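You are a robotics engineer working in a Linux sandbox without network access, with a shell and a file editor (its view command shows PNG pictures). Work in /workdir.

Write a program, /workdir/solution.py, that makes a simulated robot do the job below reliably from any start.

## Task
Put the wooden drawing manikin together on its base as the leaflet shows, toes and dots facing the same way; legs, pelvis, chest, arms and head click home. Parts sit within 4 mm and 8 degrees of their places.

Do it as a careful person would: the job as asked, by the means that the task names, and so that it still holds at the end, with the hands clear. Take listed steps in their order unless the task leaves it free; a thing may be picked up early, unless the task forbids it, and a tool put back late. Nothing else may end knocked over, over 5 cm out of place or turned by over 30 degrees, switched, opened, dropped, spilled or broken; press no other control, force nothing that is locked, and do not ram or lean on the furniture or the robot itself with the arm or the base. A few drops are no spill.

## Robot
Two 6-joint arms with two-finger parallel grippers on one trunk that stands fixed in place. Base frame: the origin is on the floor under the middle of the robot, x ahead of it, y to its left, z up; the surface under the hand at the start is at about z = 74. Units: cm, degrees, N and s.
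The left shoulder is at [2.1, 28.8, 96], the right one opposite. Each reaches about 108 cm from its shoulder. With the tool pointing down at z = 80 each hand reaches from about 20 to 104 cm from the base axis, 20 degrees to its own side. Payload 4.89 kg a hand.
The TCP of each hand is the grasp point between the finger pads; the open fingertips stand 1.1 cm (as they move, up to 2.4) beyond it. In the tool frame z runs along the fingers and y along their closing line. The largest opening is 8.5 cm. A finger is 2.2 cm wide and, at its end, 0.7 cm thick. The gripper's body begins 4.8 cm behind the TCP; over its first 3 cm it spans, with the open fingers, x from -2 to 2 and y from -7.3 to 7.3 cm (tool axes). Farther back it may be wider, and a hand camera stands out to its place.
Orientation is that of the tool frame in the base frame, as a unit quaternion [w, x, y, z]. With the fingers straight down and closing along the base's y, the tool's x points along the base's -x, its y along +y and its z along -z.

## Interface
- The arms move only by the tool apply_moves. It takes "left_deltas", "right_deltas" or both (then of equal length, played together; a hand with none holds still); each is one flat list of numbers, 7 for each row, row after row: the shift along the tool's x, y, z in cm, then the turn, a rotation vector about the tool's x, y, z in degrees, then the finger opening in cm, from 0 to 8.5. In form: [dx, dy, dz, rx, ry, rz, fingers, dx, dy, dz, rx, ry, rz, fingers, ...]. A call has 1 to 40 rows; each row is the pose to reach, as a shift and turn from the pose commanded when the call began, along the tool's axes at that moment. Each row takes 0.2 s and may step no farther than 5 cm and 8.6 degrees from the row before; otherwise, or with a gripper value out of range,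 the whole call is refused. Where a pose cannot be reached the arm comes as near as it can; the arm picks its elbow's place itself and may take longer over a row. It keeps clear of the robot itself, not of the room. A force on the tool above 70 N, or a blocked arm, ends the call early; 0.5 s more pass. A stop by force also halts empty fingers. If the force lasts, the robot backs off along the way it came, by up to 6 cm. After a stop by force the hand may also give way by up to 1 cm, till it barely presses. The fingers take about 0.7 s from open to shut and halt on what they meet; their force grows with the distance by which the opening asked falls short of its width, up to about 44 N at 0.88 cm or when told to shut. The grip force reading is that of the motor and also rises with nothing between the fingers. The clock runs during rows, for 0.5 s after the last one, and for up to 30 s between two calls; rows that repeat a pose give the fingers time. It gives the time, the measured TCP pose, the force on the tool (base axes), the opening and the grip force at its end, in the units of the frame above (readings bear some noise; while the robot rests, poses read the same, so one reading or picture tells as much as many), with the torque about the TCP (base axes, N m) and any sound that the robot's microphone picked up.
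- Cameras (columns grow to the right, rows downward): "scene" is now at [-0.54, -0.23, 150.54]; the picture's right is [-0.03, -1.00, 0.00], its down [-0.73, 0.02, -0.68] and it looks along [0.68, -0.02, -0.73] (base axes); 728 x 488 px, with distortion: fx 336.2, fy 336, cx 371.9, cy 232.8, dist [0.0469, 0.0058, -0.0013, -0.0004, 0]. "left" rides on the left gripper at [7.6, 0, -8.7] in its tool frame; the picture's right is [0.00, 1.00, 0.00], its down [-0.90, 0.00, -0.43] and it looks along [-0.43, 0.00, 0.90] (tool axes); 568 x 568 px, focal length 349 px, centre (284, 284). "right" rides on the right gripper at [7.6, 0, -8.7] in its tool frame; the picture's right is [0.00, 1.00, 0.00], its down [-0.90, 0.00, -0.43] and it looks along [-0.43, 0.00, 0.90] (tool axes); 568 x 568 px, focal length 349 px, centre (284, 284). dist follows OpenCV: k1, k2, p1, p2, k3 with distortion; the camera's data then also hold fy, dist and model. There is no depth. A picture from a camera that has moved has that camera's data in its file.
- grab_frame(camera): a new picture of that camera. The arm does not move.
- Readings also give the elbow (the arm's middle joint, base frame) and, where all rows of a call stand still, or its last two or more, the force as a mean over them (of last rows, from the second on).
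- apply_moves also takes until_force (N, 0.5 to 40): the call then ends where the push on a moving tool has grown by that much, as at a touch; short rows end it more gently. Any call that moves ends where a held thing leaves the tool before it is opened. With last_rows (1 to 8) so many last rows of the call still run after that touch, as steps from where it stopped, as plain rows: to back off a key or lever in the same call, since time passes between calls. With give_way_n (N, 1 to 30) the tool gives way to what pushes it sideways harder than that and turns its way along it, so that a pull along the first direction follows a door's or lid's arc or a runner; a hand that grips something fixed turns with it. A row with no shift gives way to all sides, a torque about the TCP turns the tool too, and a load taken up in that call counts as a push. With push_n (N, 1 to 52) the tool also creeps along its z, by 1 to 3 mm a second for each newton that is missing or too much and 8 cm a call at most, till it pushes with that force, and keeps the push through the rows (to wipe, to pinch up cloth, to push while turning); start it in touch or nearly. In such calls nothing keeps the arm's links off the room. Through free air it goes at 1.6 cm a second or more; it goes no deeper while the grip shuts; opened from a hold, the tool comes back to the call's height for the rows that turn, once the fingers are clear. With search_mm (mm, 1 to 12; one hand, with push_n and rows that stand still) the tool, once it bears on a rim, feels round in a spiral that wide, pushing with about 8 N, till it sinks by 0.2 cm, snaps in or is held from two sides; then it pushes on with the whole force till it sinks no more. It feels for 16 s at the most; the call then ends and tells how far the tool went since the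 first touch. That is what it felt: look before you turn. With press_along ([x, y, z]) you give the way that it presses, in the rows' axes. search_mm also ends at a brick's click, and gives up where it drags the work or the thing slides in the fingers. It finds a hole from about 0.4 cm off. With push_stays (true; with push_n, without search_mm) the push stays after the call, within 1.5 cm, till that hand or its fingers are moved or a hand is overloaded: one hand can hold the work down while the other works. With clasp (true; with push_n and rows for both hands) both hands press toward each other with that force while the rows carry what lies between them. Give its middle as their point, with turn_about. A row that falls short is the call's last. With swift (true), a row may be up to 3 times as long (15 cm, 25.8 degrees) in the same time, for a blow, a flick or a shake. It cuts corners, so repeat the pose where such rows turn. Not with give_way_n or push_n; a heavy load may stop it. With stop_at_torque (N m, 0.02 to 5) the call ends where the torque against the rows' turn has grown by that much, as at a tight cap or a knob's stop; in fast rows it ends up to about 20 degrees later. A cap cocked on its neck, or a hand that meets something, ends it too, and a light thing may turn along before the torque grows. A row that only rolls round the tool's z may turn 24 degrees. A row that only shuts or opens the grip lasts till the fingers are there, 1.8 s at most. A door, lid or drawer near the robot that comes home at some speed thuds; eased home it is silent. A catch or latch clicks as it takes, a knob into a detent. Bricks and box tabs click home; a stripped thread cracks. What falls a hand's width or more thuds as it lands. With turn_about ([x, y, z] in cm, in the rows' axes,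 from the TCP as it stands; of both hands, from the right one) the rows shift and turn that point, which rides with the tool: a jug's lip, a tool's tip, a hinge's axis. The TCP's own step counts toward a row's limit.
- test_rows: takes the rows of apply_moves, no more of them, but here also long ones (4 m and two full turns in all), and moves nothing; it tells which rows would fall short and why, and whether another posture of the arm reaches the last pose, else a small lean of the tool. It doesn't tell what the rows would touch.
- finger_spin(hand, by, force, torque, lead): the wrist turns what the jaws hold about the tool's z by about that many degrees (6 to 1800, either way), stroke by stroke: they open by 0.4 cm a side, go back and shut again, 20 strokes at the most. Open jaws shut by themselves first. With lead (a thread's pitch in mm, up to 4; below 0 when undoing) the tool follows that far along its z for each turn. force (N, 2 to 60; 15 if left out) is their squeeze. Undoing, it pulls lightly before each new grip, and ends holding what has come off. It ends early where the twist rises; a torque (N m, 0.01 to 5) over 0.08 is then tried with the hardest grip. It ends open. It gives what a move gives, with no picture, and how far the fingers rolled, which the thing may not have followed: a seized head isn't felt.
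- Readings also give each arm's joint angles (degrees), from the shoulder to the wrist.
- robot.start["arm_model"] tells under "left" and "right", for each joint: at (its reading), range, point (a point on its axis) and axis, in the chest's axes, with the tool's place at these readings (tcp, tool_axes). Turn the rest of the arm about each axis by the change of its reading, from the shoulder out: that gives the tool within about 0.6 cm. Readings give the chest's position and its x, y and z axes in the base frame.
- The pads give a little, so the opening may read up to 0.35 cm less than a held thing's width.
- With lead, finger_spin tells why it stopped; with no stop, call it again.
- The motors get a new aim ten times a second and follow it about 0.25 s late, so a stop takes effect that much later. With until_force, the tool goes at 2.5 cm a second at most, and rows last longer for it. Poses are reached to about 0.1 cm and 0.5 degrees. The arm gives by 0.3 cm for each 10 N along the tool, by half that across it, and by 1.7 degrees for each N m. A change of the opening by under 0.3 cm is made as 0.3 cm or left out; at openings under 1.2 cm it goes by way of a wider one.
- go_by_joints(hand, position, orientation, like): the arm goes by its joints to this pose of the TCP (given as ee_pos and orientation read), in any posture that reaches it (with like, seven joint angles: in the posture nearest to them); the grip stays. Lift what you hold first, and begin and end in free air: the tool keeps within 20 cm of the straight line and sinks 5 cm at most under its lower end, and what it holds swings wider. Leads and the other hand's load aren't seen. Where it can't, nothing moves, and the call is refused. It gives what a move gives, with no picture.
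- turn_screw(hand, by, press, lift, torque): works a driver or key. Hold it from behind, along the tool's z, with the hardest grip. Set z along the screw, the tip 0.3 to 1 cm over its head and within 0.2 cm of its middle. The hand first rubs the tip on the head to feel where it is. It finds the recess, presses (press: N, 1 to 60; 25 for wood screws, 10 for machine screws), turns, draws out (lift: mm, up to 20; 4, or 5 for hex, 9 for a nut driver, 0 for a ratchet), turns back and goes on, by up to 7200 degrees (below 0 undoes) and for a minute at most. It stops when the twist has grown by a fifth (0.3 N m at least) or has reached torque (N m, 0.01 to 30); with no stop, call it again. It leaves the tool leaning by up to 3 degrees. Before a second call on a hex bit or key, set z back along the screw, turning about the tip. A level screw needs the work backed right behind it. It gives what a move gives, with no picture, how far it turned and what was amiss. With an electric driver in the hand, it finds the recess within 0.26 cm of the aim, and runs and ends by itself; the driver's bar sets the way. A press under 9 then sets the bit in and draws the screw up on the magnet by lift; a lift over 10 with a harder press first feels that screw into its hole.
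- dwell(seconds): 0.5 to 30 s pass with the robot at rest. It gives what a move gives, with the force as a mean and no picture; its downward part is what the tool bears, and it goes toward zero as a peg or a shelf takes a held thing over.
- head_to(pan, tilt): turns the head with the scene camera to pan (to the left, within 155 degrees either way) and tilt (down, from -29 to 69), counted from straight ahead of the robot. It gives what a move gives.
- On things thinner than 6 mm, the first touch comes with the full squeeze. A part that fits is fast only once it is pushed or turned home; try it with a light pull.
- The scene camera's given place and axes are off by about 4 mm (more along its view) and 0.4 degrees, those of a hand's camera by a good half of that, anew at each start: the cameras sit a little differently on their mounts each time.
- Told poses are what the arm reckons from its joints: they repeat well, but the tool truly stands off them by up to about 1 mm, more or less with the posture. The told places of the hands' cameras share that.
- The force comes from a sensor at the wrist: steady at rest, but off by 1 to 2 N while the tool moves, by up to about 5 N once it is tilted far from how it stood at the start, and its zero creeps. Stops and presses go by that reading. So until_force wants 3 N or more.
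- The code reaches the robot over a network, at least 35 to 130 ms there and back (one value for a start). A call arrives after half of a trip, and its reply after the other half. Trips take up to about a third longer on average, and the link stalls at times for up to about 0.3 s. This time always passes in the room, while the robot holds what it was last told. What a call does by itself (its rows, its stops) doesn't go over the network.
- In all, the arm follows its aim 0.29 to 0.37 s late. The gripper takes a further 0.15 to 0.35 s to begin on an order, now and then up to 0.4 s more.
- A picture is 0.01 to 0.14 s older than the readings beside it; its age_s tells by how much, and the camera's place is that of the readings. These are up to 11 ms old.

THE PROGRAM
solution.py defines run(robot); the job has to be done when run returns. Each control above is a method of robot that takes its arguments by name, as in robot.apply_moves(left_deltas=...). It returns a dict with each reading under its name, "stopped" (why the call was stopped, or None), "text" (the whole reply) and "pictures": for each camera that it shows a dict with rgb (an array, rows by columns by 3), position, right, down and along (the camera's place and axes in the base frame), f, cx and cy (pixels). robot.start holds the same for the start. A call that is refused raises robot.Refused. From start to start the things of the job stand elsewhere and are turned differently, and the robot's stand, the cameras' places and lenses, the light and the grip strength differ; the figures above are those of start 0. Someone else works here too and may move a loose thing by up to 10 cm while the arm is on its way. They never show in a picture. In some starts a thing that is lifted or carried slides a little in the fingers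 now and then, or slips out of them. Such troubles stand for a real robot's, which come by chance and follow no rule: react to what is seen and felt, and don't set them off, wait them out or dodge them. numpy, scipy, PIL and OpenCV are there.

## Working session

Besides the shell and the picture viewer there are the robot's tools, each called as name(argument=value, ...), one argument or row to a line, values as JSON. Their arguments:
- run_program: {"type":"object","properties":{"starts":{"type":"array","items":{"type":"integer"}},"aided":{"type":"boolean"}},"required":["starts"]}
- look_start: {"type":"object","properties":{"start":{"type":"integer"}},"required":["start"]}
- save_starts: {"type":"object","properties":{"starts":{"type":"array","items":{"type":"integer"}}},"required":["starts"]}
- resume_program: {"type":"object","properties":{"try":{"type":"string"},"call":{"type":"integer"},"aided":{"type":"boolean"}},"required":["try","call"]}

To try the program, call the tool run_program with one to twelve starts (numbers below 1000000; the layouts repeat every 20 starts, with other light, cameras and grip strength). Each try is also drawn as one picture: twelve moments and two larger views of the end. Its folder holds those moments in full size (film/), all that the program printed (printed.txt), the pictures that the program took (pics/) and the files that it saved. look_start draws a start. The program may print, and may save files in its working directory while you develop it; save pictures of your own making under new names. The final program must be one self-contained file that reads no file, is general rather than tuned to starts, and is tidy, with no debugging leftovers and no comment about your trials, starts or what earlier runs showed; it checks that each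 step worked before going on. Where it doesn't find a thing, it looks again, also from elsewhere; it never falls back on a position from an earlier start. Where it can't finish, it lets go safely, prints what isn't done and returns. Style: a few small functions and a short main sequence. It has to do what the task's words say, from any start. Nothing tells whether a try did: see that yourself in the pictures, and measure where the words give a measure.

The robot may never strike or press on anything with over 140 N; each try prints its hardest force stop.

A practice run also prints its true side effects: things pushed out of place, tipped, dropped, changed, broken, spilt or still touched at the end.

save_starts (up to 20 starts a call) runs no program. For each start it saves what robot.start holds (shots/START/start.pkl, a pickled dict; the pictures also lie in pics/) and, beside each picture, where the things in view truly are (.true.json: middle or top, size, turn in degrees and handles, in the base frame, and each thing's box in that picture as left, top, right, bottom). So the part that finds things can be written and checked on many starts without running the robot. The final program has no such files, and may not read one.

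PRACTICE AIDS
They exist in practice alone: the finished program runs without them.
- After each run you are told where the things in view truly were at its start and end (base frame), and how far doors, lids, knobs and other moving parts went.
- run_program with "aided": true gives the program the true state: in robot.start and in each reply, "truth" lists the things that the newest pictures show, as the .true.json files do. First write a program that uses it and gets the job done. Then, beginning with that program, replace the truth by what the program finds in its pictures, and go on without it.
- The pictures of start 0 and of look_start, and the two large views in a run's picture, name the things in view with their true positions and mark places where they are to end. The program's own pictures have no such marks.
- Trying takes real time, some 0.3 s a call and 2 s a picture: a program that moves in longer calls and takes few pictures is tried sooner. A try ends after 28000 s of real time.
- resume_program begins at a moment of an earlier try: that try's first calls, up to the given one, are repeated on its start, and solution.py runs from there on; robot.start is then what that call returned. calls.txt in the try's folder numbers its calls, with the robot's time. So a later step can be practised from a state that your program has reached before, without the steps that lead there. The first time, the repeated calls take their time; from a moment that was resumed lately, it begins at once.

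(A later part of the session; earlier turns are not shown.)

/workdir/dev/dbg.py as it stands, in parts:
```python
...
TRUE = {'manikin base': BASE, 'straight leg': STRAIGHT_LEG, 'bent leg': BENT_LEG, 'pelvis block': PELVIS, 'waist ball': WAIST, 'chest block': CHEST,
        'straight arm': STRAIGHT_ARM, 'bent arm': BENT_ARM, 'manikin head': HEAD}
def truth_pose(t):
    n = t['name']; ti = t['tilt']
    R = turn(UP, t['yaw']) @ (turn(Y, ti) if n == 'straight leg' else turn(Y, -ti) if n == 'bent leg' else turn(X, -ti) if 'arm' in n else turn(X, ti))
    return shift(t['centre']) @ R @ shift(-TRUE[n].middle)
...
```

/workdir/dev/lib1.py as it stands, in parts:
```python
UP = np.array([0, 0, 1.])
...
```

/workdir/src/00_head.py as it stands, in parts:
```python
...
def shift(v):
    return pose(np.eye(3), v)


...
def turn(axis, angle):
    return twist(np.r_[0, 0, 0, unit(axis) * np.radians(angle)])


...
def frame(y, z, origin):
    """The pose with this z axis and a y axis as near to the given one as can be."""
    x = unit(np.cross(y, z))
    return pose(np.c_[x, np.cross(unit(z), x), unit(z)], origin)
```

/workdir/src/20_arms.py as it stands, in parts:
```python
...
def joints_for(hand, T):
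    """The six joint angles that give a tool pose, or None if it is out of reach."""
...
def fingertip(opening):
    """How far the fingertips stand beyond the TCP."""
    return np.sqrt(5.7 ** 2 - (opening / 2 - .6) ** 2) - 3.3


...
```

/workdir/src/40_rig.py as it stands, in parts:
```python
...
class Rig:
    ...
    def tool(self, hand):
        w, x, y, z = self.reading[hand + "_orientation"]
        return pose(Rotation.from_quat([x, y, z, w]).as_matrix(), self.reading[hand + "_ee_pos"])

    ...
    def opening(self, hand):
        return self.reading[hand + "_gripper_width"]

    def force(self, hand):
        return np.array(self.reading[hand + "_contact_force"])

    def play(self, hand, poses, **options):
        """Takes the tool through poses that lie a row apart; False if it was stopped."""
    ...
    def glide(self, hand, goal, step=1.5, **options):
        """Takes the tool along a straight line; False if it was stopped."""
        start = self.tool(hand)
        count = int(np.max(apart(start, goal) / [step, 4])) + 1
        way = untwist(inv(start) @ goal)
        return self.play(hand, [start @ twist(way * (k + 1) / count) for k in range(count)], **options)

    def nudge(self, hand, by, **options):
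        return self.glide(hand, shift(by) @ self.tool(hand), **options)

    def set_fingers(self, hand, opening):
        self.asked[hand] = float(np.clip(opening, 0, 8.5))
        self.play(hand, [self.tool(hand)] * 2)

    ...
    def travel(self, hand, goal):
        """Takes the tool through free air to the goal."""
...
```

```bash
cd /workdir; cat src/30_vision.py src/40_rig.py src/60_plan.py
```

```text
# ---------------------------------------------------------------- fitting models to pictures

class Body:
    """Pieces that are taken to be at a pose, give or take the spread (cm along, degrees about its axes)."""

    def __init__(self, pieces, at, spread=(.5, .5, .5, 8, 8, 8)):
        self.pieces, self.at, self.guess = pieces, at, at
        self.spread = np.r_[spread[:3], np.radians(spread[3:])]
        self.match = 0


class View:
    """A picture, the pose of its camera, and the fingers that stand in it."""

    def __init__(self, picture, mount_error, fingers):
        self.rgb = picture["rgb"].astype(np.float32)
        self.camera = frame(picture["down"], picture["along"], picture["position"]) @ mount_error
        self.focal, self.centre = picture["f"], np.array([picture["cx"], picture["cy"]]) - .5
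        self.fingers = [(FINGER, piece) for piece in fingers]

    def pixels(self, points):
        p = apply(inv(self.camera), points)
        return p[..., :2] / np.maximum(p[..., 2:], .5) * self.focal + self.centre

    def on_plane(self, pixels, z):
        """Where the rays through these pixels meet a level plane."""
        rays = np.insert((pixels - self.centre) / self.focal, 2, 1, -1) @ self.camera[:3, :3].T
        return self.camera[:3, 3] + rays * (z - self.camera[2, 3]) / np.minimum(rays[..., 2:], -.01)

    def inside(self, pixels, border=0):
        return np.all((pixels >= border) & (pixels <= np.array(self.rgb.shape[1::-1]) - 1 - border), -1)

    def colours(self, pixels):
        return cv2.remap(self.rgb, pixels.astype(np.float32), None, cv2.INTER_LINEAR, borderMode=cv2.BORDER_REPLICATE)


def warmth(rgb):
    return np.log((rgb[..., 0] + 10) / (rgb[..., 2] + 10))


def paint(image, pixels, value):
    """Fills the convex hull of the pixels, and returns its corners' indices."""
    hull = cv2.convexHull(pixels.astype(np.float32), returnPoints=False)[:, 0]
    cv2.fillConvexPoly(image, np.round(pixels[hull] * 16).astype(np.int32), value, shift=4)
    return hull


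def pick_out(image, pixels):
    u, v = np.clip(np.round(pixels), 0, np.array(image.shape[1::-1]) - 1).astype(int).T
    return image[v, u]


def outline(view, bodies):
    """Points on the outlines that should show: rows of position, normal in the picture, stuff, stuff behind, body."""
    eye = view.camera[:3, 3]
    pieces = [(stuff, points, -1) for stuff, points in view.fingers]
    for k, body in enumerate(bodies):
        for stuff, points in body.pieces:
            world = apply(body.at, points)
            if stuff != HOLE or unit(eye - world[0]) @ body.at[:3, 2] * (1 if points[0, 2] else -1) > .4:
                pieces.append((stuff, world, k))
    pieces.sort(key=lambda p: -norm(p[1].mean(0) - eye) - 20 * (p[0] == STAINED))
    stuffs = np.array([p[0] for p in pieces] + [NOTHING])
    owner = np.full(view.rgb.shape[:2], -1, np.int32)
    hulls = [world[paint(owner, view.pixels(world), i)] for i, (_, world, _) in enumerate(pieces)]
    rows = [np.zeros((0, 8))]
    for i, ((stuff, _, k), hull) in enumerate(zip(pieces, hulls)):
        if stuff == FINGER:
            continue
        loop = np.vstack([hull, hull[:1]])
        sides = np.diff(view.pixels(loop), axis=0)
        ends = np.r_[0, np.cumsum(norm(sides, axis=1))]
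        s = np.arange(.5, min(ends[-1], 3000), 6 if stuff == STAINED else 3)
        points = np.transpose([np.interp(s, ends, c) for c in loop.T])
        j = np.searchsorted(ends, s) - 1
        normals, at = sides[j, ::-1] * [1, -1] / np.diff(ends)[j, None], view.pixels(points)
        near, far = (stuffs[pick_out(owner, at + d * normals)] for d in (1.5, 3.5))
        clear = np.isin(near, (WOOD, STAINED) if stuff == HOLE else (NOTHING, STAINED, HOLE))
        seen = view.inside(at, 6) & (pick_out(owner, at - 1.5 * normals) == i) & clear & (near == far)
        rows.append(np.c_[points, normals, np.full(len(s), stuff), near, np.full(len(s), k)][seen])
    return np.vstack(rows)


def edge_offsets(view, rows, reach):
    """How many pixels outside of each outline point the picture has a fitting edge; NaN where it has none."""
    normals, stuff, behind = rows[:, None, 3:5], rows[:, 5:6], rows[:, 6:7]
    steps = np.arange(-reach - 3, reach + 3.1, .5)
    line = view.pixels(rows[:, None, :3]) + steps[:, None] * normals
    rgb = np.mean([view.colours(line + a * normals[..., ::-1] * [1, -1]) for a in (-1, 0, 1)], 0)
    slope = norm(rgb[:, 8:-4] + rgb[:, 7:-5] - rgb[:, 5:-7] - rgb[:, 4:-8], axis=2) / 2
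    within, without = rgb[:, 1:-11], rgb[:, 11:-1]
    brighter = within.sum(2) > without.sum(2)
    warmer = np.clip((warmth(within) - warmth(without)) / .15, 0, 1)
    score = slope * np.where(stuff == HOLE, ~brighter, np.where((stuff == STEEL) | (behind != NOTHING), brighter, warmer))
    score = score[:, 1:-1] * (slope[:, 1:-1] >= np.maximum(slope[:, 2:], slope[:, :-2]))
    best, each = (score / (1 + (steps[7:-7] / reach) ** 2)).argmax(1), np.arange(len(rows))
    a, b, c = (slope[each, best + i] for i in range(3))
    return np.where(score[each, best] > 14, steps[7 + best] + .25 * (a - c) / np.minimum(a - 2 * b + c, -1e-3), np.nan)


def fit(bodies, views, reaches=(18, 12, 8, 5, 3, 2, 2), mount_spread=1e-4):
    """Moves the bodies till their outlines lie on the pictures' edges, and notes what share of each does.

    Each camera may be off a little, and all alike by mount_spread; that shared error is returned.
    """
    told = [view.camera for view in views]
    spread = np.concatenate([b.spread for b in bodies] + [np.repeat([.04, .001], 3)] * len(views)
                            + [np.repeat([1, .02], 3) * mount_spread])
    state = np.zeros((len(spread) // 6, 6))
    for reach in reaches:
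        state[:len(bodies)] = [untwist(inv(b.guess) @ b.at) for b in bodies]
        lhs, rhs = np.diag(spread ** -2), -state.ravel() / spread ** 2
        tally = np.zeros((2, len(bodies)))
        for v, view in enumerate(views, len(bodies)):
            rows = outline(view, bodies)
            if not len(rows):
                continue
            offsets, which = edge_offsets(view, rows, reach), rows[:, 7].astype(int)
            tally += [np.bincount(which, w, len(bodies)) for w in (np.abs(offsets) < 1, None)]
            p, normals = apply(inv(view.camera), rows[:, :3]), rows[:, 3:5]
            pull = np.c_[normals, -(normals * p[:, :2]).sum(1) / p[:, 2]] * view.focal / p[:, 2:]
            J = np.zeros((len(rows),) + state.shape)
            J[:, v] = J[:, -1] = -np.c_[pull, np.cross(p, pull)]
            for k, body in enumerate(bodies):
                M, own = inv(body.at) @ view.camera, which == k
                local = pull[own] @ M[:3, :3].T
                J[own, k] = np.c_[local, np.cross(apply(M, p[own]), local)]
            J = J.reshape(len(rows), -1)
            weight = np.nan_to_num(2 / (1 + (offsets / max(.5, reach / 4)) ** 2))
            lhs, rhs = lhs + J.T @ (J * weight[:, None]), rhs + J.T @ (weight * np.nan_to_num(offsets))
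        step = np.linalg.solve(lhs, rhs).reshape(state.shape)
        state += step
        for k, body in enumerate(bodies):
            body.at, body.match = body.at @ twist(step[k]), tally[0, k] / max(tally[1, k], 15)
        for v, (view, camera) in enumerate(zip(views, told), len(bodies)):
            view.camera = camera @ twist(state[v] + state[-1])
    for view, camera in zip(views, told):
        view.camera = camera
    return twist(state[-1])


# ---------------------------------------------------------------- moving and looking

class Rig:
    """The robot, and what it knows of the things round it."""

    def __init__(self, robot):
        self.robot, self.reading = robot, robot.start
        self.asked = dict.fromkeys(SIDE, 8.5)
        self.mount_error = dict.fromkeys(SIDE, np.eye(4))
        self.table = 74.0
        self.loose, self.built, self.held = {}, {}, {}
        self.leaflets = np.zeros((0, 3))
        self.work_area = None

    def tool(self, hand):
        w, x, y, z = self.reading[hand + "_orientation"]
        return pose(Rotation.from_quat([x, y, z, w]).as_matrix(), self.reading[hand + "_ee_pos"])

    def joints(self, hand):
        return np.delete(self.reading[hand + "_joint angles"], 2)

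    def opening(self, hand):
        return self.reading[hand + "_gripper_width"]

    def force(self, hand):
        return np.array(self.reading[hand + "_contact_force"])

    def play(self, hand, poses, **options):
        """Takes the tool through poses that lie a row apart; False if it was stopped."""
        for first in range(0, len(poses), 22):
            some = poses[first:first + 22]
            steps = [untwist(inv(self.tool(hand)) @ T) for T in some + some[-1:] * 2]
            rows = [np.r_[v[:3], np.degrees(v[3:]), self.asked[hand]] for v in steps]
            self.reading = self.robot.apply_moves(**{hand + "_deltas": np.ravel(rows).tolist()}, **options)
            if self.reading["stopped"]:
                return False
        return True

    def glide(self, hand, goal, step=1.5, **options):
        """Takes the tool along a straight line; False if it was stopped."""
        start = self.tool(hand)
        count = int(np.max(apart(start, goal) / [step, 4])) + 1
        way = untwist(inv(start) @ goal)
        return self.play(hand, [start @ twist(way * (k + 1) / count) for k in range(count)], **options)

    def nudge(self, hand, by, **options):
        return self.glide(hand, shift(by) @ self.tool(hand), **options)

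    def set_fingers(self, hand, opening):
        self.asked[hand] = float(np.clip(opening, 0, 8.5))
        self.play(hand, [self.tool(hand)] * 2)

    def look(self, hand):
        picture = self.robot.grab_frame(camera=hand)["pictures"][hand]
        fingers = [apply(self.tool(h), piece) for h in SIDE for piece in hand_pieces(self.opening(h))]
        ahead = [piece for piece in fingers if np.min((piece - picture["position"]) @ picture["along"]) > 1]
        return View(picture, self.mount_error[hand], ahead)

    def room(self, hand, ignore=None, other_arm=False):
        """A function that tells how much room an arm has at given joint angles, with given balls for its hand."""
        things = {**self.loose, **self.built}
        tree = cKDTree(np.vstack([self.leaflets, [0, 0, 0]]
                                 + [apply(at, part.skin) for part, at in things.items() if part is not ignore]))
        other = arm_balls(OTHER[hand], self.joints(OTHER[hand]), hand_balls(self.opening(OTHER[hand])))

        def gap(joints, tool_balls):
            if joints is None:
                return -np.inf
            balls = arm_balls(hand, joints, tool_balls)
            near = np.minimum(tree.query(balls[:, :3], distance_upper_bound=10)[0], balls[:, 2] - self.table + .3)
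            if other_arm:
                near = np.minimum(near, np.min(norm(balls[:, None, :3] - other[:, :3], axis=2) - other[:, 3], 1) - 2)
            return np.min(near - balls[:, 3])
        return gap

    def outline_balls(self, hand):
        """Balls that cover a hand and what it holds."""
        balls = hand_balls(self.opening(hand))
        if hand in self.held:
            part, in_hand = self.held[hand]
            balls = np.vstack([balls, np.insert(apply(in_hand, part.skin[::9]), 3, .3, 1)])
        return balls

    def route(self, hand, goal):
        """Joint angles along a clear way to the goal, or None."""
        start, end = self.joints(hand), joints_for(hand, goal)
        gap, balls = self.room(hand, other_arm=True), self.outline_balls(hand)
        margin = min(1.5, gap(start, balls) - .3, gap(end, balls) - .3)
        if gap(end, balls) < 0:
            return None
        for first, second in sorted(product(DETOURS, repeat=2), key=lambda pair: norm(pair, axis=1).sum()):
            stops = [start, joints_for(hand, shift(first) @ self.tool(hand)) if any(first) else start,
                     joints_for(hand, shift(second) @ goal), end]
            if all(q is not None for q in stops):
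                way = np.vstack([np.linspace(a, b, int(np.abs(b - a) @ [1, 1, .7, .35, .3, .15] / 1.5) + 2)
                                 for a, b in zip(stops, stops[1:])])
                if all(gap(q, balls) > margin for q in np.vstack([way[::7], way])):
                    return way
        return None

    def travel(self, hand, goal):
        """Takes the tool through free air to the goal."""
        way = self.route(hand, goal)
        if way is None:
            raise Trouble(f"the {hand} hand has no clear way")
        poses = [self.tool(hand)]
        for T in (chain(hand, q)[1] for a, b in zip(way, way[1:]) for q in np.linspace(a, b, 12)):
            if np.any(apart(poses[-1], T) > [3.5, 6.5]):
                poses.append(T)
        if not self.play(hand, poses[1:] + [goal]) or np.any(apart(self.tool(hand), goal) > [1, 3]):
            raise Trouble(f"the {hand} hand did not arrive: {self.reading['stopped']}")

    def park(self, hand):
        rest = frame(Y, -UP, [50, 48 * SIDE[hand], self.table + 30])
        if np.any(apart(self.tool(hand), rest) > [2, 5]):
            self.travel(hand, rest)

    def aim(self, hand, target, distances, bearings, dips):
        """Points a hand's camera at the target from the first of these places that it can get to."""
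        gap, balls = self.room(hand, other_arm=True), self.outline_balls(hand)
        for distance, bearing, dip in product(distances, bearings, dips):
            look = turn(UP, bearing) @ turn(Y, dip)
            goal = shift(target) @ look @ shift(-distance * X) @ turn(Y, -13) @ frame(UP, X, 0) @ inv(CAMERA)
            if gap(joints_for(hand, goal), balls) > 2 and self.route(hand, goal) is not None:
                return self.travel(hand, goal)
        raise Trouble(f"the {hand} camera can't get a view")


DETOURS = [(0, 0, 0), (0, 0, 8), (0, 0, 18), (0, 0, 30), (-14, 0, 8), (0, 16, 8), (0, -16, 8), (-24, 0, 22)]


# ---------------------------------------------------------------- choosing grips

def grips(rig, part, at):
    """Tool poses that hold a part which lies at this pose, with the fingertips just clear of the table."""
    point, grain = apply(at, part.grip), at[:3, :3] @ part.grain
    standing = abs(grain[2]) > .7
    line = heading(at[:3, 0]) if standing else heading(grain) + 90
    height = point[2] - rig.table - .2
    for lean, spin in product(sorted(range(-70, 71, 5), key=abs), range(0, 360, 30 if standing and part.is_round else 180)):
        axes = turn(UP, line + spin - 90) @ turn(Y, lean) @ frame(Y, -UP, 0)
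        sin, cos = abs(axes[2, 0]), abs(axes[2, 2])
        from_side = min(1.1, height / (2 * sin + 1e-6))
        from_tip = min(1.5, (height - from_side * sin) / cos)
        on_pad = [np.sign(axes[2, 0]) * (from_side - 1.1), 0, fingertip(part.width) - from_tip]
        yield shift(point) @ axes @ inv(shift(on_pad))


def home_of(rig, part):
    return rig.built[BASE] @ part.place


def can_work(hand, gap, tool, opening, *ways):
    """Whether the hand fits at a pose, and can leave it by each of these shifts."""
    stops = [joints_for(hand, shift(way) @ tool) for way in (0 * UP,) + ways]
    return all(q is not None for q in stops) and all(gap(q, hand_balls(opening)) > .25 for q in stops)


def direct_plan(rig, part, at, rooms):
    """The hand, the grip and the pose at home that take a part from this pose onto the figure, or None."""
    options = []
    for tool, spin in product(grips(rig, part, at), range(0, 360, 45 if part.is_round else 360)):
        home = home_of(rig, part) @ turn(UP, spin)
        last = home @ inv(at) @ tool
        slope = np.degrees(np.arctan2(-last[2, 2], norm(last[:2, 2])))
        misses = np.abs(np.subtract(part.slopes, slope))
        camera_is_right = last[2, 0] < -.3 or abs(last[2, 0]) < .3 and last[:3, 0] @ home[:3, 0] < 0
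        if misses.min() < 5 and camera_is_right:
            options.append((misses.argmin() + misses.min() / 10 + tool[2, 2], tool, last, home))
    for _, tool, last, home in sorted(options, key=lambda option: option[0]):
        for hand in sorted(SIDE, key=lambda h: SIDE[h] * last[1, 2]):
            if (SIDE[hand] * last[1, 2] < .3
                    and can_work(hand, rooms[hand], tool, part.width + 2, 6 * UP)
                    and can_work(hand, rooms[hand], last, part.width + .8, (part.entry + 3) * UP, -6 * last[:3, 2])):
                return hand, tool, home
    return None
```

```bash
cd /workdir; cat dev/mk.sh dev/dbg.py dev/mont.py dev/t1.py dev/t3.py dev/t4.py; cat solution.py | head -120; ls runs shots
```

```text
#!/bin/bash
cd /workdir; cat src/*.py "$@" > solution.py; python3 -m py_compile solution.py


# ======== dev only
import pickle, time
np.set_printoptions(suppress=True, precision=3, linewidth=160)
TRUE = {'manikin base': BASE, 'straight leg': STRAIGHT_LEG, 'bent leg': BENT_LEG, 'pelvis block': PELVIS, 'waist ball': WAIST, 'chest block': CHEST,
        'straight arm': STRAIGHT_ARM, 'bent arm': BENT_ARM, 'manikin head': HEAD}
def truth_pose(t):
    n = t['name']; ti = t['tilt']
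    R = turn(UP, t['yaw']) @ (turn(Y, ti) if n == 'straight leg' else turn(Y, -ti) if n == 'bent leg' else turn(X, -ti) if 'arm' in n else turn(X, ti))
    return shift(t['centre']) @ R @ shift(-TRUE[n].middle)
def overlay(view, bodies, size=568, zoom=True):
    rows = outline(view, bodies)
    if not len(rows): return cv2.resize(view.rgb.astype(np.uint8), (size, size))
    q = view.pixels(rows[:, :3]); off = edge_offsets(view, rows, 2)
    lo, hi = (q.min(0), q.max(0)) if zoom else (np.zeros(2), np.full(2, 528.)); c = (lo + hi) / 2; s = size / ((hi - lo).max() + 40)
    im = cv2.warpAffine(view.rgb.astype(np.uint8), np.array([[s, 0, size / 2 - s * c[0]], [0, s, size / 2 - s * c[1]]]), (size, size), flags=cv2.INTER_CUBIC)
    for _, f in view.fingers:
        h = cv2.convexHull(view.pixels(f).astype(np.float32))[:, 0]
        cv2.polylines(im, [np.round((h - c) * s + size / 2).astype(np.int32)], True, (0, 120, 255))
    for p, o in zip(q, off): cv2.circle(im, tuple(int(x) for x in np.round((p - c) * s + size / 2)), 1, (0, 255, 0) if abs(o) < 1.5 else (255, 0, 0), -1)
    return im
def tw(T):
    v = untwist(T); return np.r_[v[:3].round(2), np.degrees(v[3:]).round(1)]
import sys,pickle,numpy as np
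from PIL import Image, ImageDraw
def mont(ims,cols,out,scale=1,labels=None):
    ims=[Image.fromarray(i) if isinstance(i,np.ndarray) else i for i in ims]
    ims=[i.resize((int(i.width*scale),int(i.height*scale)),Image.LANCZOS) for i in ims]
    w=max(i.width for i in ims);h=max(i.height for i in ims)
    W=Image.new('RGB',(w*cols,h*((len(ims)+cols-1)//cols)))
    for k,i in enumerate(ims):
        W.paste(i,(w*(k%cols),h*(k//cols)))
        if labels: ImageDraw.Draw(W).text((w*(k%cols)+3,h*(k//cols)+3),str(labels[k]),fill=(255,255,0))
    W.save(out)
def proj(p,X):
    d=np.asarray(X,float)-p['position']
    z=d@p['along']
    return np.stack([p['cx']+p['f']*(d@p['right'])/z,p['cy']+p['f']*(d@p['down'])/z],-1),z
def crop(p,X,r,size=520,img=None):
    (u,v),z=proj(p,X); h=r*p['f']/z
    im=Image.fromarray(p['rgb'] if img is None else img).transform((size,size),Image.EXTENT,(u-h,v-h,u+h,v+h),Image.BICUBIC)
    return im
import glob
for f in sorted(glob.glob('/workdir/src/[0-3]*.py'))+['/workdir/dev/dbg.py']: exec(open(f).read())
from mont import mont
L=pickle.load(open('../runs/005_start6/log.pkl','rb'))
def V(l,w=8.5,m=np.eye(4)): return View(l['pic'],m,[apply(l['tcp'][l['cam']],p) for p in hand_pieces(w)])
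M={}
for h in SIDE:
    G=[l for l in L if l['tag']=='manikin base' and l['cam']==h]
    for sub in (range(len(G)),[0,2,len(G)-1,4],[0,1,3,len(G)-1]):
        b=Body(BASE.pieces,truth_pose([t for t in G[0]['truth'] if t['name']=='manikin base'][0]),(.5,.5,.3,.01,.01,5)); t=time.time()
        m=fit([b],[V(G[i]) for i in sub],mount_spread=.25); M.setdefault(h,m); print(h,untwist(m),tw(b.at),b.match,time.time()-t)
ims=[]
for n,p in TRUE.items():
    l=[l for l in L if l['tag']==n][1]
    b=Body(p.pieces,truth_pose([t for t in l['truth'] if t['name']==n][0])); v=V(l,m=M[l['cam']]); t=time.time(); fit([b],[v]); print(n,tw(inv(b.guess)@b.at),b.match,time.time()-t); ims.append(overlay(v,[b],400))
G=[l for l in L if l['tag']=='grip']
for l,w in zip(G[::1],(6,4,2)): ims.append(overlay(V(l,w,M['left']),[Body(TRUE[t['name']].pieces,truth_pose(t)) for t in l['truth'] if t['name'] in TRUE],400,False))
mont(ims,4,'../pics/m.png')
import glob
for f in sorted(glob.glob('/workdir/src/[0-6]*.py'))+['/workdir/dev/dbg.py']: exec(open(f).read())
class R: start=pickle.load(open('../shots/6/start.pkl','rb'))
rig=Rig(R)
for bx,by in ((66,0),(74,0)):
  for face in list(range(-150,-20,15))+list(range(30,151,15)):
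    rig.built={BASE:shift([bx,by,74])@turn(UP,face+90)}; o=[]
    for part in ORDER:
        rooms={h:rig.room(h,part) for h in SIDE}; best=None
        for y,yaw in product((-22,22),(0,90,180,270)):
            at=shift([66,y,74])@turn(UP,yaw)@part.rests[0]
            p=direct_plan(rig,part,at,rooms)
            if p:
                sl=np.degrees(np.arcsin(-(p[2]@inv(at)@p[1])[2,2])); k=np.abs(np.subtract(part.slopes,sl)).argmin()
                if part is BENT_ARM: sl=np.degrees(np.arccos(-p[1][2,2])); k=sl
                if best is None or k<best[0]: best=(k,'%s%2.0f'%(p[0][0],sl))
                if k==0: break
        o.append(best[1] if best else ' - '); rig.built[part]=home_of(rig,part)
    print(bx,by,'%4d'%face,*o)
exec(open('t3.py').read().split("for bx")[0])
rig.built={BASE:shift([68,0,74])@turn(UP,50+90)}
for part in ORDER:
    if part in (BENT_LEG,STRAIGHT_ARM,BENT_ARM,PELVIS):
        at=shift([66,22,74])@part.rests[0]; at=shift([66,22,74])@turn(UP,90-heading(at[:3,2]))@part.rests[0]
        tree=cKDTree(np.vstack([apply(a,p.skin) for p,a in rig.built.items()]))
        for tool in grips(rig,part,at):
            last=home_of(rig,part)@inv(at)@tool; sl=np.degrees(np.arctan2(-last[2,2],norm(last[:2,2])))
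            if np.abs(np.subtract(part.slopes,sl)).min()<5 and last[2,0]<.2 and (part is not BENT_ARM or tool[2,2]<-.99):
                B=hand_balls(part.width+.8); d=tree.query(apply(last,B[:,:3]))[0]-B[:,3]; B2=hand_balls(part.width+2); e=apply(tool,B2[:,:3])[:,2]-74+.3-B2[:,3]
                print(part.name,round(sl),last[2,0].round(2),d.min().round(2),B[d.argmin()],e.min().round(2),B2[e.argmin()],joints_for('left',tool) is None,joints_for('left',last) is None)
    rig.built[part]=home_of(rig,part)
import numpy as np, cv2, pickle
from scipy.spatial.transform import Rotation as Rot

CAM_AT = np.array([7.6, 0, -8.7])
CAM_R = np.array([[0, 1, 0], [-0.9032, 0, -0.4293], [-0.4293, 0, 0.9032]]).T

def unit(v):
    v = np.asarray(v, float); return v / np.linalg.norm(v)
def pose(R, p):
    T = np.eye(4); T[:3, :3] = R; T[:3, 3] = p; return T
def rot(axis, deg):
    return Rot.from_rotvec(unit(axis) * np.radians(deg)).as_matrix()
DOWN = np.diag([-1., 1, -1])

class Bot:
    def __init__(s, robot):
        s.r = robot; s.last = robot.start
        s.cmd = {h: s.tcp(h) for h in ('left', 'right')}
        s.grip = {h: min(8.5, s.last[h + '_gripper_width']) for h in ('left', 'right')}
        s.log = []
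    def tcp(s, h):
        q = s.last[h + '_orientation']
        return pose(Rot.from_quat([q[1], q[2], q[3], q[0]]).as_matrix(), s.last[h + '_ee_pos'])
    def move(s, h, T, grip=None, step=4.0, turn=8.0, hold=0, **kw):
        if grip is not None: s.grip[h] = grip
        while True:
            D = np.linalg.inv(s.cmd[h]) @ T
            rv = np.degrees(Rot.from_matrix(D[:3, :3]).as_rotvec())
            n = max(1, int(np.ceil(max(np.linalg.norm(D[:3, 3]) / step, np.linalg.norm(rv) / turn))))
            m = min(n, 40 - hold)
            rows = [list(D[:3, 3] * k / n) + list(rv * k / n) + [s.grip[h]] for k in list(range(1, m + 1)) + [m] * hold]
            s.last = s.r.apply_moves(**{h + '_deltas': [float(x) for r in rows for x in r]}, **kw)
            if s.last['stopped']:
                print('STOP', s.last['stopped']); s.cmd[h] = s.tcp(h); return s.last
            s.cmd[h] = s.cmd[h] @ pose(Rot.from_rotvec(np.radians(rv * m / n)).as_matrix(), D[:3, 3] * m / n)
            if m == n: return s.last
    def err(s, h):
        D = np.linalg.inv(s.cmd[h]) @ s.tcp(h)
        return np.round(s.tcp(h)[:3, 3] - s.cmd[h][:3, 3], 3), np.round(np.degrees(Rot.from_matrix(D[:3, :3]).as_rotvec()), 2)
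    def snap(s, cam, tag=''):
        r = s.r.grab_frame(camera=cam)
        p = r['pictures'][cam]
        s.log.append(dict(tag=tag, cam=cam, pic=p, truth=r.get('truth'), tcp={h: s.tcp(h) for h in ('left', 'right')}))
        return p
    def save(s):
        pickle.dump(s.log, open('log.pkl', 'wb'))

def view_pose(target, dist, az, el, up_px=0):
    """tool pose whose camera looks at target along azimuth az, el degrees below level."""
    R = rot([0, 0, 1], az) @ rot([0, 1, 0], -(90 - el - 25.42 + np.degrees(np.arctan(up_px / 349)))) @ DOWN
    d = rot([0, 0, 1], az) @ np.array([np.cos(np.radians(el)), 0, -np.sin(np.radians(el))])
    return pose(R, np.asarray(target, float) - d * dist - R @ CAM_AT)
UP = np.array([0, 0, 1.])
class Bot2(Bot):
    def play(s, h, poses, hold=0, **kw):
        poses = list(poses)
        while poses:
            inv = np.linalg.inv(s.cmd[h]); rows = []
            while poses and len(rows) < 40 - hold:
                D = inv @ poses[0]; rv = np.degrees(Rot.from_matrix(D[:3, :3]).as_rotvec())
                if np.linalg.norm(rv) > 170: break
                rows.append([*D[:3, 3], *rv, s.grip[h]]); last = poses.pop(0)
            if not poses: rows += [rows[-1]] * hold
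            s.last = s.r.apply_moves(**{h + '_deltas': [float(x) for r in rows for x in r]}, **kw)
            s.cmd[h] = last
            if s.last['stopped']:
                print('STOP', s.last['stopped']); s.cmd[h] = s.tcp(h); break
        return s.last
    def travel(s, h, T, hold=0):
        q0, q1 = joints_for(h, s.cmd[h]), joints_for(h, T)
        if q1 is None: return None
        P = []
        for t in np.linspace(0, 1, 400)[1:]:
            A = chain(h, q0 + (q1 - q0) * t)[1]
            A[2, 3] = max(A[2, 3], (1 - t) * s.cmd[h][2, 3] + t * T[2, 3] + 3 * np.sin(np.pi * t))
            P.append(A)
        keep, prev = [], s.cmd[h]
        for A in P:
            D = np.linalg.inv(prev) @ A
            if np.linalg.norm(D[:3, 3]) > 4 or np.degrees(Rot.from_matrix(D[:3, :3]).magnitude()) > 7.2:
                keep.append(A); prev = A
        return s.play(h, keep + [T], hold)
SIDE = {'left': 1, 'right': -1}
JOINT_RANGE = np.array([[-165, 165], [-90, 107], [10, 158], [-60, 267], [12, 165], [-171, 171]])

def chain(hand, q):
    """Points along the arm from the shoulder to the wrist, and the tool's pose."""
    s = SIDE[hand]
    q = np.radians(q)
    out = np.array([np.cos(q[0]), -s * np.sin(q[0]), 0])
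    inward = s * np.cross(out, UP)
    def link(a): return np.sin(a) * out + np.cos(a) * UP
    a = q[1] + q[2] - q[3]
    root = np.array([6, 42 * s, 96.])
    elbow = root + 42.5 * link(q[1])
    wrist = elbow + 39.2 * link(q[1] + q[2])
    n = link(a + np.pi / 2)
    z = np.cos(q[4]) * inward - np.sin(q[4]) * link(a)
    x = -np.cos(q[5]) * n + s * np.sin(q[5]) * np.cross(z, n)
    hub = wrist + 13.4 * inward + 10 * n
    points = [root + 13.8 * inward, elbow + 13.8 * inward, elbow, wrist, wrist + 13.4 * inward, hub]
    return np.array(points), pose(np.c_[x, np.cross(z, x), z], hub + 24.2 * z)

def joints_for(hand, T):
    """The six joint angles that reach a tool pose, or None."""
    s = SIDE[hand]
    x, z = T[:3, 0], T[:3, 2]
    hub = T[:3, 3] - 24.2 * z - [6, 42 * s, 96]
    r = np.hypot(hub[0], hub[1])
    if r < 20:
        return None
    heading = np.arctan2(hub[1], hub[0]) + s * np.arcsin(13.4 / r)
    out = np.array([np.cos(heading), np.sin(heading), 0])
    a = np.arctan2(-z @ out, -z[2])
    n = np.cos(a) * out - np.sin(a) * UP
    u, v = (hub - 10 * n) @ out, (hub - 10 * n)[2]
    c = (u * u + v * v - 42.5 ** 2 - 39.2 ** 2) / (2 * 42.5 * 39.2)
    if abs(c) > 1:
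        return None
    elbow = np.arccos(c)
runs:
002_start1
003_start0
004_start6
005_start6

shots:
0
1
2
3
4
5
6
7
8
9
```

View /workdir/start0/pics/000_scene.png

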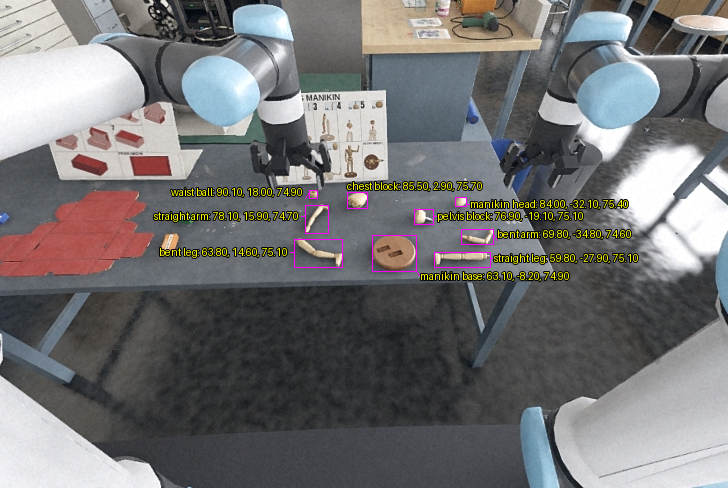

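```bash
cd /workdir; ls pics runs/003_start0 runs/005_start6 shots/0 shots/0/pics; for i in 0 1 2 3 4 5 6 7 8 9; do python3 - <<E
import json,glob
d={}
for f in glob.glob('shots/$i/pics/*.true.json'):
    j=json.load(open(f))
    for t in (j if isinstance(j,list) else j.get('things',[])): d[t['name']]=t
print($i)
for n,t in d.items(): print('   ',n,t.get('centre',t.get('top')),t.get('yaw'),t.get('tilt'),t.get('size'))
E
done
```

```text
pics:
c_bent_arm.png
c_bent_leg.png
c_chest_block.png
c_manikin_base.png
c_manikin_head.png
c_pelvis_block.png
c_straight_arm.png
c_straight_leg.png
c_waist_ball.png
m.png
m2.png

runs/003_start0:
calls.txt
film
film.png
log.pkl
pics
printed.txt
solution.py

runs/005_start6:
calls.txt
film
film.png
log.pkl
pics
printed.txt
solution.py

shots/0:
pics
start.pkl

shots/0/pics:
000_left.json
000_left.png
000_left.true.json
000_right.json
000_right.png
000_right.true.json
000_scene.json
000_scene.png
000_scene.true.json
0
    manikin base [63.1, -8.2, 74.9] -161.0 0 [12.8, 12.8, 1.8]
    waist ball [90.1, 18.0, 74.9] -12.0 0 [3.0, 3.0, 1.9]
    straight leg [59.8, -27.9, 75.1] -92.0 89 [2.2, 4.2, 15.7]
    bent leg [63.8, 14.6, 75.1] -106.0 89 [2.2, 6.6, 15.7]
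    pelvis block [76.9, -19.1, 75.1] -11.0 106 [5.4, 3.3, 5.7]
    chest block [85.5, 2.9, 75.7] -131.0 85 [5.6, 3.5, 7.3]
    straight arm [78.1, 15.9, 74.7] -107.0 88 [3.9, 1.7, 12.7]
    bent arm [69.8, -34.8, 74.6] -110.0 94 [9.1, 1.7, 7.7]
    manikin head [84.0, -32.1, 75.4] -139.0 86 [3.0, 3.0, 4.0]
1
    manikin base [97.2, -5.0, 74.9] 74.0 0 [12.8, 12.8, 1.8]
    waist ball [69.2, 9.6, 74.9] -158.0 0 [3.0, 3.0, 1.9]
    straight leg [73.2, -24.6, 75.1] -72.0 89 [2.2, 4.2, 15.7]
    bent leg [72.2, 28.0, 75.1] -99.0 89 [2.2, 6.6, 15.7]
    pelvis block [79.3, -8.2, 75.1] 60.0 106 [5.4, 3.3, 5.7]
    chest block [86.1, 15.2, 75.7] -37.0 85 [5.6, 3.5, 7.3]
    straight arm [88.7, 36.0, 74.7] -83.0 88 [3.9, 1.7, 12.7]
    bent arm [85.2, -21.2, 74.6] -81.0 94 [9.1, 1.7, 7.7]
    manikin head [70.5, -6.7, 75.4] -15.0 86 [3.0, 3.0, 4.0]
2
    manikin base [71.7, 4.3, 74.9] -72.0 0 [12.8, 12.8, 1.8]
    waist ball [87.7, 10.3, 74.9] 54.0 0 [3.0, 3.0, 1.9]
    straight leg [68.7, -20.2, 75.1] -110.0 89 [2.2, 4.2, 15.7]
    bent leg [67.3, 25.0, 75.1] -99.0 89 [2.2, 6.6, 15.7]
    pelvis block [92.6, -15.4, 75.1] -180.0 106 [5.4, 3.3, 5.7]
    chest block [86.6, -1.9, 75.7] 178.0 85 [5.6, 3.5, 7.3]
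    straight arm [84.8, 29.8, 74.7] -105.0 88 [3.9, 1.7, 12.7]
    bent arm [82.9, -27.7, 74.6] -51.0 94 [9.1, 1.7, 7.7]
    manikin head [82.8, -11.7, 75.4] 113.0 86 [3.0, 3.0, 4.0]
3
    manikin base [67.6, 7.5, 74.9] -77.0 0 [12.8, 12.8, 1.8]
    waist ball [76.6, 38.2, 74.9] 11.0 0 [3.0, 3.0, 1.9]
    straight leg [65.0, -14.7, 75.1] -92.0 89 [2.2, 4.2, 15.7]
    bent leg [64.4, 29.9, 75.1] -101.0 89 [2.2, 6.6, 15.7]
    pelvis block [90.3, -0.1, 75.1] 153.0 106 [5.4, 3.3, 5.7]
    chest block [90.9, 18.6, 75.7] 177.0 85 [5.6, 3.5, 7.3]
    straight arm [84.0, 32.6, 74.7] -92.0 88 [3.9, 1.7, 12.7]
    bent arm [76.0, -22.0, 74.6] -105.0 94 [9.1, 1.7, 7.7]
    manikin head [88.7, 6.3, 75.4] -84.0 86 [3.0, 3.0, 4.0]
4
    manikin base [76.8, 5.1, 74.9] -163.0 0 [12.8, 12.8, 1.8]
    waist ball [63.9, 39.8, 74.9] -110.0 0 [3.0, 3.0, 1.9]
    straight leg [65.2, -23.6, 75.1] -90.0 89 [2.2, 4.2, 15.7]
    bent leg [66.6, 26.1, 75.1] -97.0 89 [2.2, 6.6, 15.7]
    pelvis block [94.5, -10.3, 75.1] -101.0 106 [5.4, 3.3, 5.7]
    chest block [90.8, 15.2, 75.7] -148.0 85 [5.6, 3.5, 7.3]
    straight arm [88.4, 35.4, 74.7] -59.0 88 [3.9, 1.7, 12.7]
    bent arm [77.8, -24.1, 74.6] -48.0 94 [9.1, 1.7, 7.7]
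    manikin head [76.0, -36.3, 75.4] 87.0 86 [3.0, 3.0, 4.0]
5
    manikin base [70.4, -1.5, 74.9] 162.0 0 [12.8, 12.8, 1.8]
    waist ball [89.0, -18.6, 74.9] -89.0 0 [3.0, 3.0, 1.9]
    straight leg [59.4, -24.5, 75.1] -89.0 89 [2.2, 4.2, 15.7]
    bent leg [66.2, 24.2, 75.1] -88.0 89 [2.2, 6.6, 15.7]
    pelvis block [79.3, -16.0, 75.1] 147.0 106 [5.4, 3.3, 5.7]
    chest block [87.4, 16.6, 75.7] 127.0 85 [5.6, 3.5, 7.3]
    straight arm [85.6, 25.8, 74.7] -88.0 88 [3.9, 1.7, 12.7]
    bent arm [67.3, -22.2, 74.6] -88.0 94 [9.1, 1.7, 7.7]
    manikin head [86.3, -3.2, 75.4] -158.0 86 [3.0, 3.0, 4.0]
6
    manikin base [77.1, 9.3, 74.9] 178.0 0 [12.8, 12.8, 1.8]
    waist ball [75.6, 22.3, 74.9] -8.0 0 [3.0, 3.0, 1.9]
    straight leg [61.9, -23.4, 75.1] -94.0 89 [2.2, 4.2, 15.7]
    bent leg [64.8, 22.3, 75.1] -84.0 89 [2.2, 6.6, 15.7]
    pelvis block [76.3, -6.6, 75.1] 82.0 106 [5.4, 3.3, 5.7]
    chest block [63.6, 41.2, 75.7] 138.0 85 [5.6, 3.5, 7.3]
    straight arm [77.8, 37.9, 74.7] -114.0 88 [3.9, 1.7, 12.7]
    bent arm [83.7, -23.6, 74.6] -91.0 94 [9.1, 1.7, 7.7]
    manikin head [64.0, 0.6, 75.4] -50.0 86 [3.0, 3.0, 4.0]
7
    manikin base [76.3, -3.6, 74.9] 13.0 0 [12.8, 12.8, 1.8]
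    waist ball [69.9, -18.5, 74.9] -5.0 0 [3.0, 3.0, 1.9]
    straight leg [59.4, -27.3, 75.1] -92.0 89 [2.2, 4.2, 15.7]
    bent leg [62.8, 15.9, 75.1] -95.0 89 [2.2, 6.6, 15.7]
    pelvis block [62.4, -4.5, 75.1] -47.0 106 [5.4, 3.3, 5.7]
    chest block [90.5, -3.8, 75.7] 54.0 85 [5.6, 3.5, 7.3]
    straight arm [81.7, 21.6, 74.7] -93.0 88 [3.9, 1.7, 12.7]
    bent arm [68.5, -32.6, 74.6] -70.0 94 [9.1, 1.7, 7.7]
    manikin head [86.2, -15.2, 75.4] 121.0 86 [3.0, 3.0, 4.0]
8
    manikin base [81.2, -16.7, 74.9] -134.0 0 [12.8, 12.8, 1.8]
    waist ball [62.3, -0.9, 74.9] 112.0 0 [3.0, 3.0, 1.9]
    straight leg [68.1, -40.1, 75.1] -53.0 89 [2.2, 4.2, 15.7]
    bent leg [69.0, 15.3, 75.1] -97.0 89 [2.2, 6.6, 15.7]
    pelvis block [98.8, -7.9, 75.1] 42.0 106 [5.4, 3.3, 5.7]
    chest block [82.5, 8.6, 75.7] -63.0 85 [5.6, 3.5, 7.3]
    straight arm [87.5, 19.0, 74.7] -73.0 88 [3.9, 1.7, 12.7]
    bent arm [89.7, -42.0, 74.6] -104.0 94 [9.1, 1.7, 7.7]
    manikin head [65.8, -23.1, 75.4] 127.0 86 [3.0, 3.0, 4.0]
9
    manikin base [69.3, 8.7, 74.9] 79.0 0 [12.8, 12.8, 1.8]
    waist ball [62.9, -4.4, 74.9] 153.0 0 [3.0, 3.0, 1.9]
    straight leg [64.9, -18.7, 75.1] -101.0 89 [2.2, 4.2, 15.7]
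    bent leg [62.0, 27.4, 75.1] -99.0 89 [2.2, 6.6, 15.7]
    pelvis block [89.5, -19.0, 75.1] 52.0 106 [5.4, 3.3, 5.7]
    chest block [74.0, 50.1, 75.7] -50.0 85 [5.6, 3.5, 7.3]
    straight arm [75.7, 27.8, 74.7] -91.0 88 [3.9, 1.7, 12.7]
    bent arm [78.2, -22.1, 74.6] -94.0 94 [9.1, 1.7, 7.7]
    manikin head [82.3, 14.7, 75.4] 81.0 86 [3.0, 3.0, 4.0]
```

```bash
cd /workdir; cat >> dev/dbg.py <<'E'
def truth(rig, cam='scene'):
    return {TRUE[t['name']]: t for t in rig.robot.grab_frame(camera=cam)['truth'] if t['name'] in TRUE}
def say(rig, hand, tag=''):
    r = rig.reading
    print(tag, 't', r['time_s'], rig.tool(hand)[:3, 3], 'F', rig.force(hand), 'T', r[hand + '_wrist_torque'], 'w', rig.opening(hand), 'g', r[hand + '_grasp_force'], 'stop', r['stopped'], {k: v for k, v in r.items() if 'sound' in k or 'heard' in k})
E
cat > dev/e1.py <<'E'
def run(robot):
    rig = Rig(robot); h = 'left'
    rig.loose = {TRUE[t['name']]: truth_pose(t) for t in robot.start['truth'] if t['name'] in TRUE}
    c = rig.loose[BASE][:3, 3]
    T = frame(Y, -UP, c + UP * (1.8 + fingertip(8.5)))
    rig.travel(h, shift(3 * UP) @ T); say(rig, h, 'over')
    rig.glide(h, shift(-.5 * UP) @ T, until_force=4); say(rig, h, 'touch'); print(rig.reading['text'], rig.reading.keys())
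    rig.glide(h, rig.tool(h) @ turn(UP, 100), push_n=8); say(rig, h, 'turn'); print(rig.reading['text'])
    print(truth(rig, h)[BASE])
    rig.nudge(h, [-3, -7, 0], step=.7, push_n=8); say(rig, h, 'drag')
    print(truth(rig, h)[BASE])
    rig.nudge(h, 4 * UP)
    B = truth_pose(truth(rig, h)[BASE]); rig.loose[BASE] = B
    rig.set_fingers(h, 5)
    for s in (1, -1):
        T = B @ shift([2.38, 0, 1.25]) @ turn(Y, 8) @ frame(s * X, -UP, [2, 0, fingertip(4)])
        if joints_for(h, T) is not None and abs(joints_for(h, T)[5]) < 95: break
    rig.travel(h, shift(3 * UP) @ T); say(rig, h, 'over')
    rig.glide(h, T, until_force=4); say(rig, h, 'in')
    rig.set_fingers(h, 3.6); say(rig, h, 'grip')
    print(truth(rig, h)[BASE])
    c = B[:3, 3]; T = rig.tool(h)
    rig.play(h, [shift(c + np.array([0, -1, 0]) * k / 15) @ turn(UP, -60 * k / 15) @ shift(-c) @ T for k in range(1, 16)]); say(rig, h, 'turned')
    print(truth(rig, h)[BASE])
    rig.set_fingers(h, 5); rig.nudge(h, 10 * UP)
    print(truth(rig, h)[BASE])
E
dev/mk.sh dev/dbg.py dev/e1.py
```

```text
(no output)
```

run_program(
  starts=[2],
  aided=true,
)

```text
start 2: the program ran to its end; ended at 38 s after 19 calls; force stops 0; side effects: none; picture: runs/006_start2/film.png
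truly, at the start (base frame, cm): manikin base middle [71.7, 4.3, 74.9], turned -72.0 degrees; waist ball middle [87.7, 10.3, 74.9], turned 54.0 degrees; straight leg middle [68.7, -20.2, 75.1], turned -110.0 degrees; bent leg middle [67.3, 25.0, 75.1], turned -99.0 degrees; pelvis block middle [92.6, -15.4, 75.1], turned -180.0 degrees; chest block middle [86.6, -1.9, 75.7], turned 178.0 degrees; straight arm middle [84.8, 29.8, 74.7], turned -105.0 degrees; bent arm middle [82.9, -27.7, 74.6], turned -51.0 degrees; manikin head middle [82.8, -11.7, 75.4], turned 113.0 degrees
truly, at the end (base frame, cm): manikin base middle [71.6, 3.0, 74.9], turned -133.0 degrees; waist ball middle [87.7, 10.3, 74.9], turned 54.0 degrees; straight leg middle [68.7, -20.2, 75.1], turned -110.0 degrees; bent leg middle [67.3, 25.0, 75.1], turned -99.0 degrees; pelvis block middle [92.6, -15.4, 75.1], turned -180.0 degrees; chest block middle [86.6, -1.9, 75.7], turned 178.0 degrees; straight arm middle [84.8, 29.8, 74.7], turned -105.0 degrees; bent arm middle [82.9, -27.7, 74.6], turned -51.0 degrees; manikin head middle [82.8, -11.7, 75.4], turned 113.0 degrees; leaflet middle [108.8, 17.1, 87.3], turned -71.0 degrees
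joint angles', 'left_elbow', 'right_ee_pos', 'right_orientation', 'right_contact_force', 'right_wrist_torque', 'right_gripper_width', 'right_grasp_force', 'right_joint angles', 'right_elbow', "left joints allow a turn about the tool's z of", 'chest position', 'chest axes', 'head pan, tilt', 'stopped in row 4 (left hand)', 'truth', 'pictures'])
turn t 13.2 [71.7   4.31 76.84] F [-1.4 -0.2  9.1] T [0.1, 0.08, 0.2] w 8.6 g 1.4 stop None {}
time_s: 13.2
left_ee_pos: [71.7, 4.31, 76.84]
left_orientation: [0.002, 0.766, 0.643, 0.002]
left_contact_force: [-1.4, -0.2, 9.1]
left_mean force: [-1.44, -0.78, 8.51]
left_wrist_torque: [0.1, 0.08, 0.2]
left_gripper_width: 8.6
left_grasp_force: 1.4
left_joint angles: [19.7, 49.7, 0.0, 75.4, 125.4, 90.1, -80.2]
left_elbow: [36.29, 30.39, 123.5]
right_ee_pos: [64.0, -29.05, 104.69]
right_orientation: [-0.001, 0.0, 1.0, 0.0]
right_contact_force: [-0.7, -0.1, -0.8]
right_mean force: [-0.63, -0.21, -0.8]
right_wrist_torque: [0.03, -0.11, 0.0]
right_gripper_width: 8.52
right_grasp_force: 0.0
right_joint angles: [-0.5, 13.2, 0.0, 89.3, 102.4, 90.0, -0.4]
right_elbow: [15.7, -41.39, 137.41]
left joints allow a turn about the tool's z of: [90.0, -250.0]
chest position: [-0.03, 0.0, 95.99]
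chest axes: [[1.0, 0.0, 0.0002], [0.0, 1.0, 0.0], [-0.0002, 0.0, 1.0]]
head pan, tilt: [4.1, 45.7]
{'name': 'manikin base', 'centre': [71.7, 4.3, 74.9], 'size': [12.8, 12.8, 1.8], 'yaw': -72.0, 'tilt': 0, 'foot_top_z': [74.0, 75.8]}
drag t 16.6 [68.6  -2.64 76.19] F [ 0.  -0.3  0.2] T [0.04, 0.0, 0.0] w 8.52 g 0.2 stop None {}
{'name': 'manikin base', 'centre': [71.6, 4.0, 74.9], 'size': [12.8, 12.8, 1.8], 'yaw': -73.0, 'tilt': 0, 'foot_top_z': [74.0, 75.8]}
over t 25.3 [73.   -0.47 80.16] F [-0.8 -1.  -0.1] T [0.14, -0.13, -0.02] w 5.04 g 0.1 stop None {}
in t 27.6 [72.98 -0.48 77.18] F [-0.2 -1.6  0.1] T [0.22, -0.04, -0.01] w 5.04 g 0.0 stop None {}
grip t 29.4 [72.97 -0.48 77.19] F [-0.8 -1.3  0.1] T [0.24, -0.01, -0.03] w 4.08 g 19.1 stop None {}
{'name': 'manikin base', 'centre': [71.6, 4.0, 74.9], 'size': [12.8, 12.8, 1.8], 'yaw': -73.0, 'tilt': 0, 'foot_top_z': [74.0, 75.8]}
turned t 33.6 [68.39 -0.4  77.17] F [ 0.1 -1.1  0.7] T [0.06, 0.0, 0.03] w 4.08 g 19.2 stop None {}
{'name': 'manikin base', 'centre': [71.6, 3.0, 74.9], 'size': [12.8, 12.8, 1.8], 'yaw': -133.0, 'tilt': 0, 'foot_top_z': [74.0, 75.9]}
{'name': 'manikin base', 'centre': [71.6, 3.0, 74.9], 'size': [12.8, 12.8, 1.8], 'yaw': -133.0, 'tilt': 0, 'foot_top_z': [74.0, 75.8]}
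```

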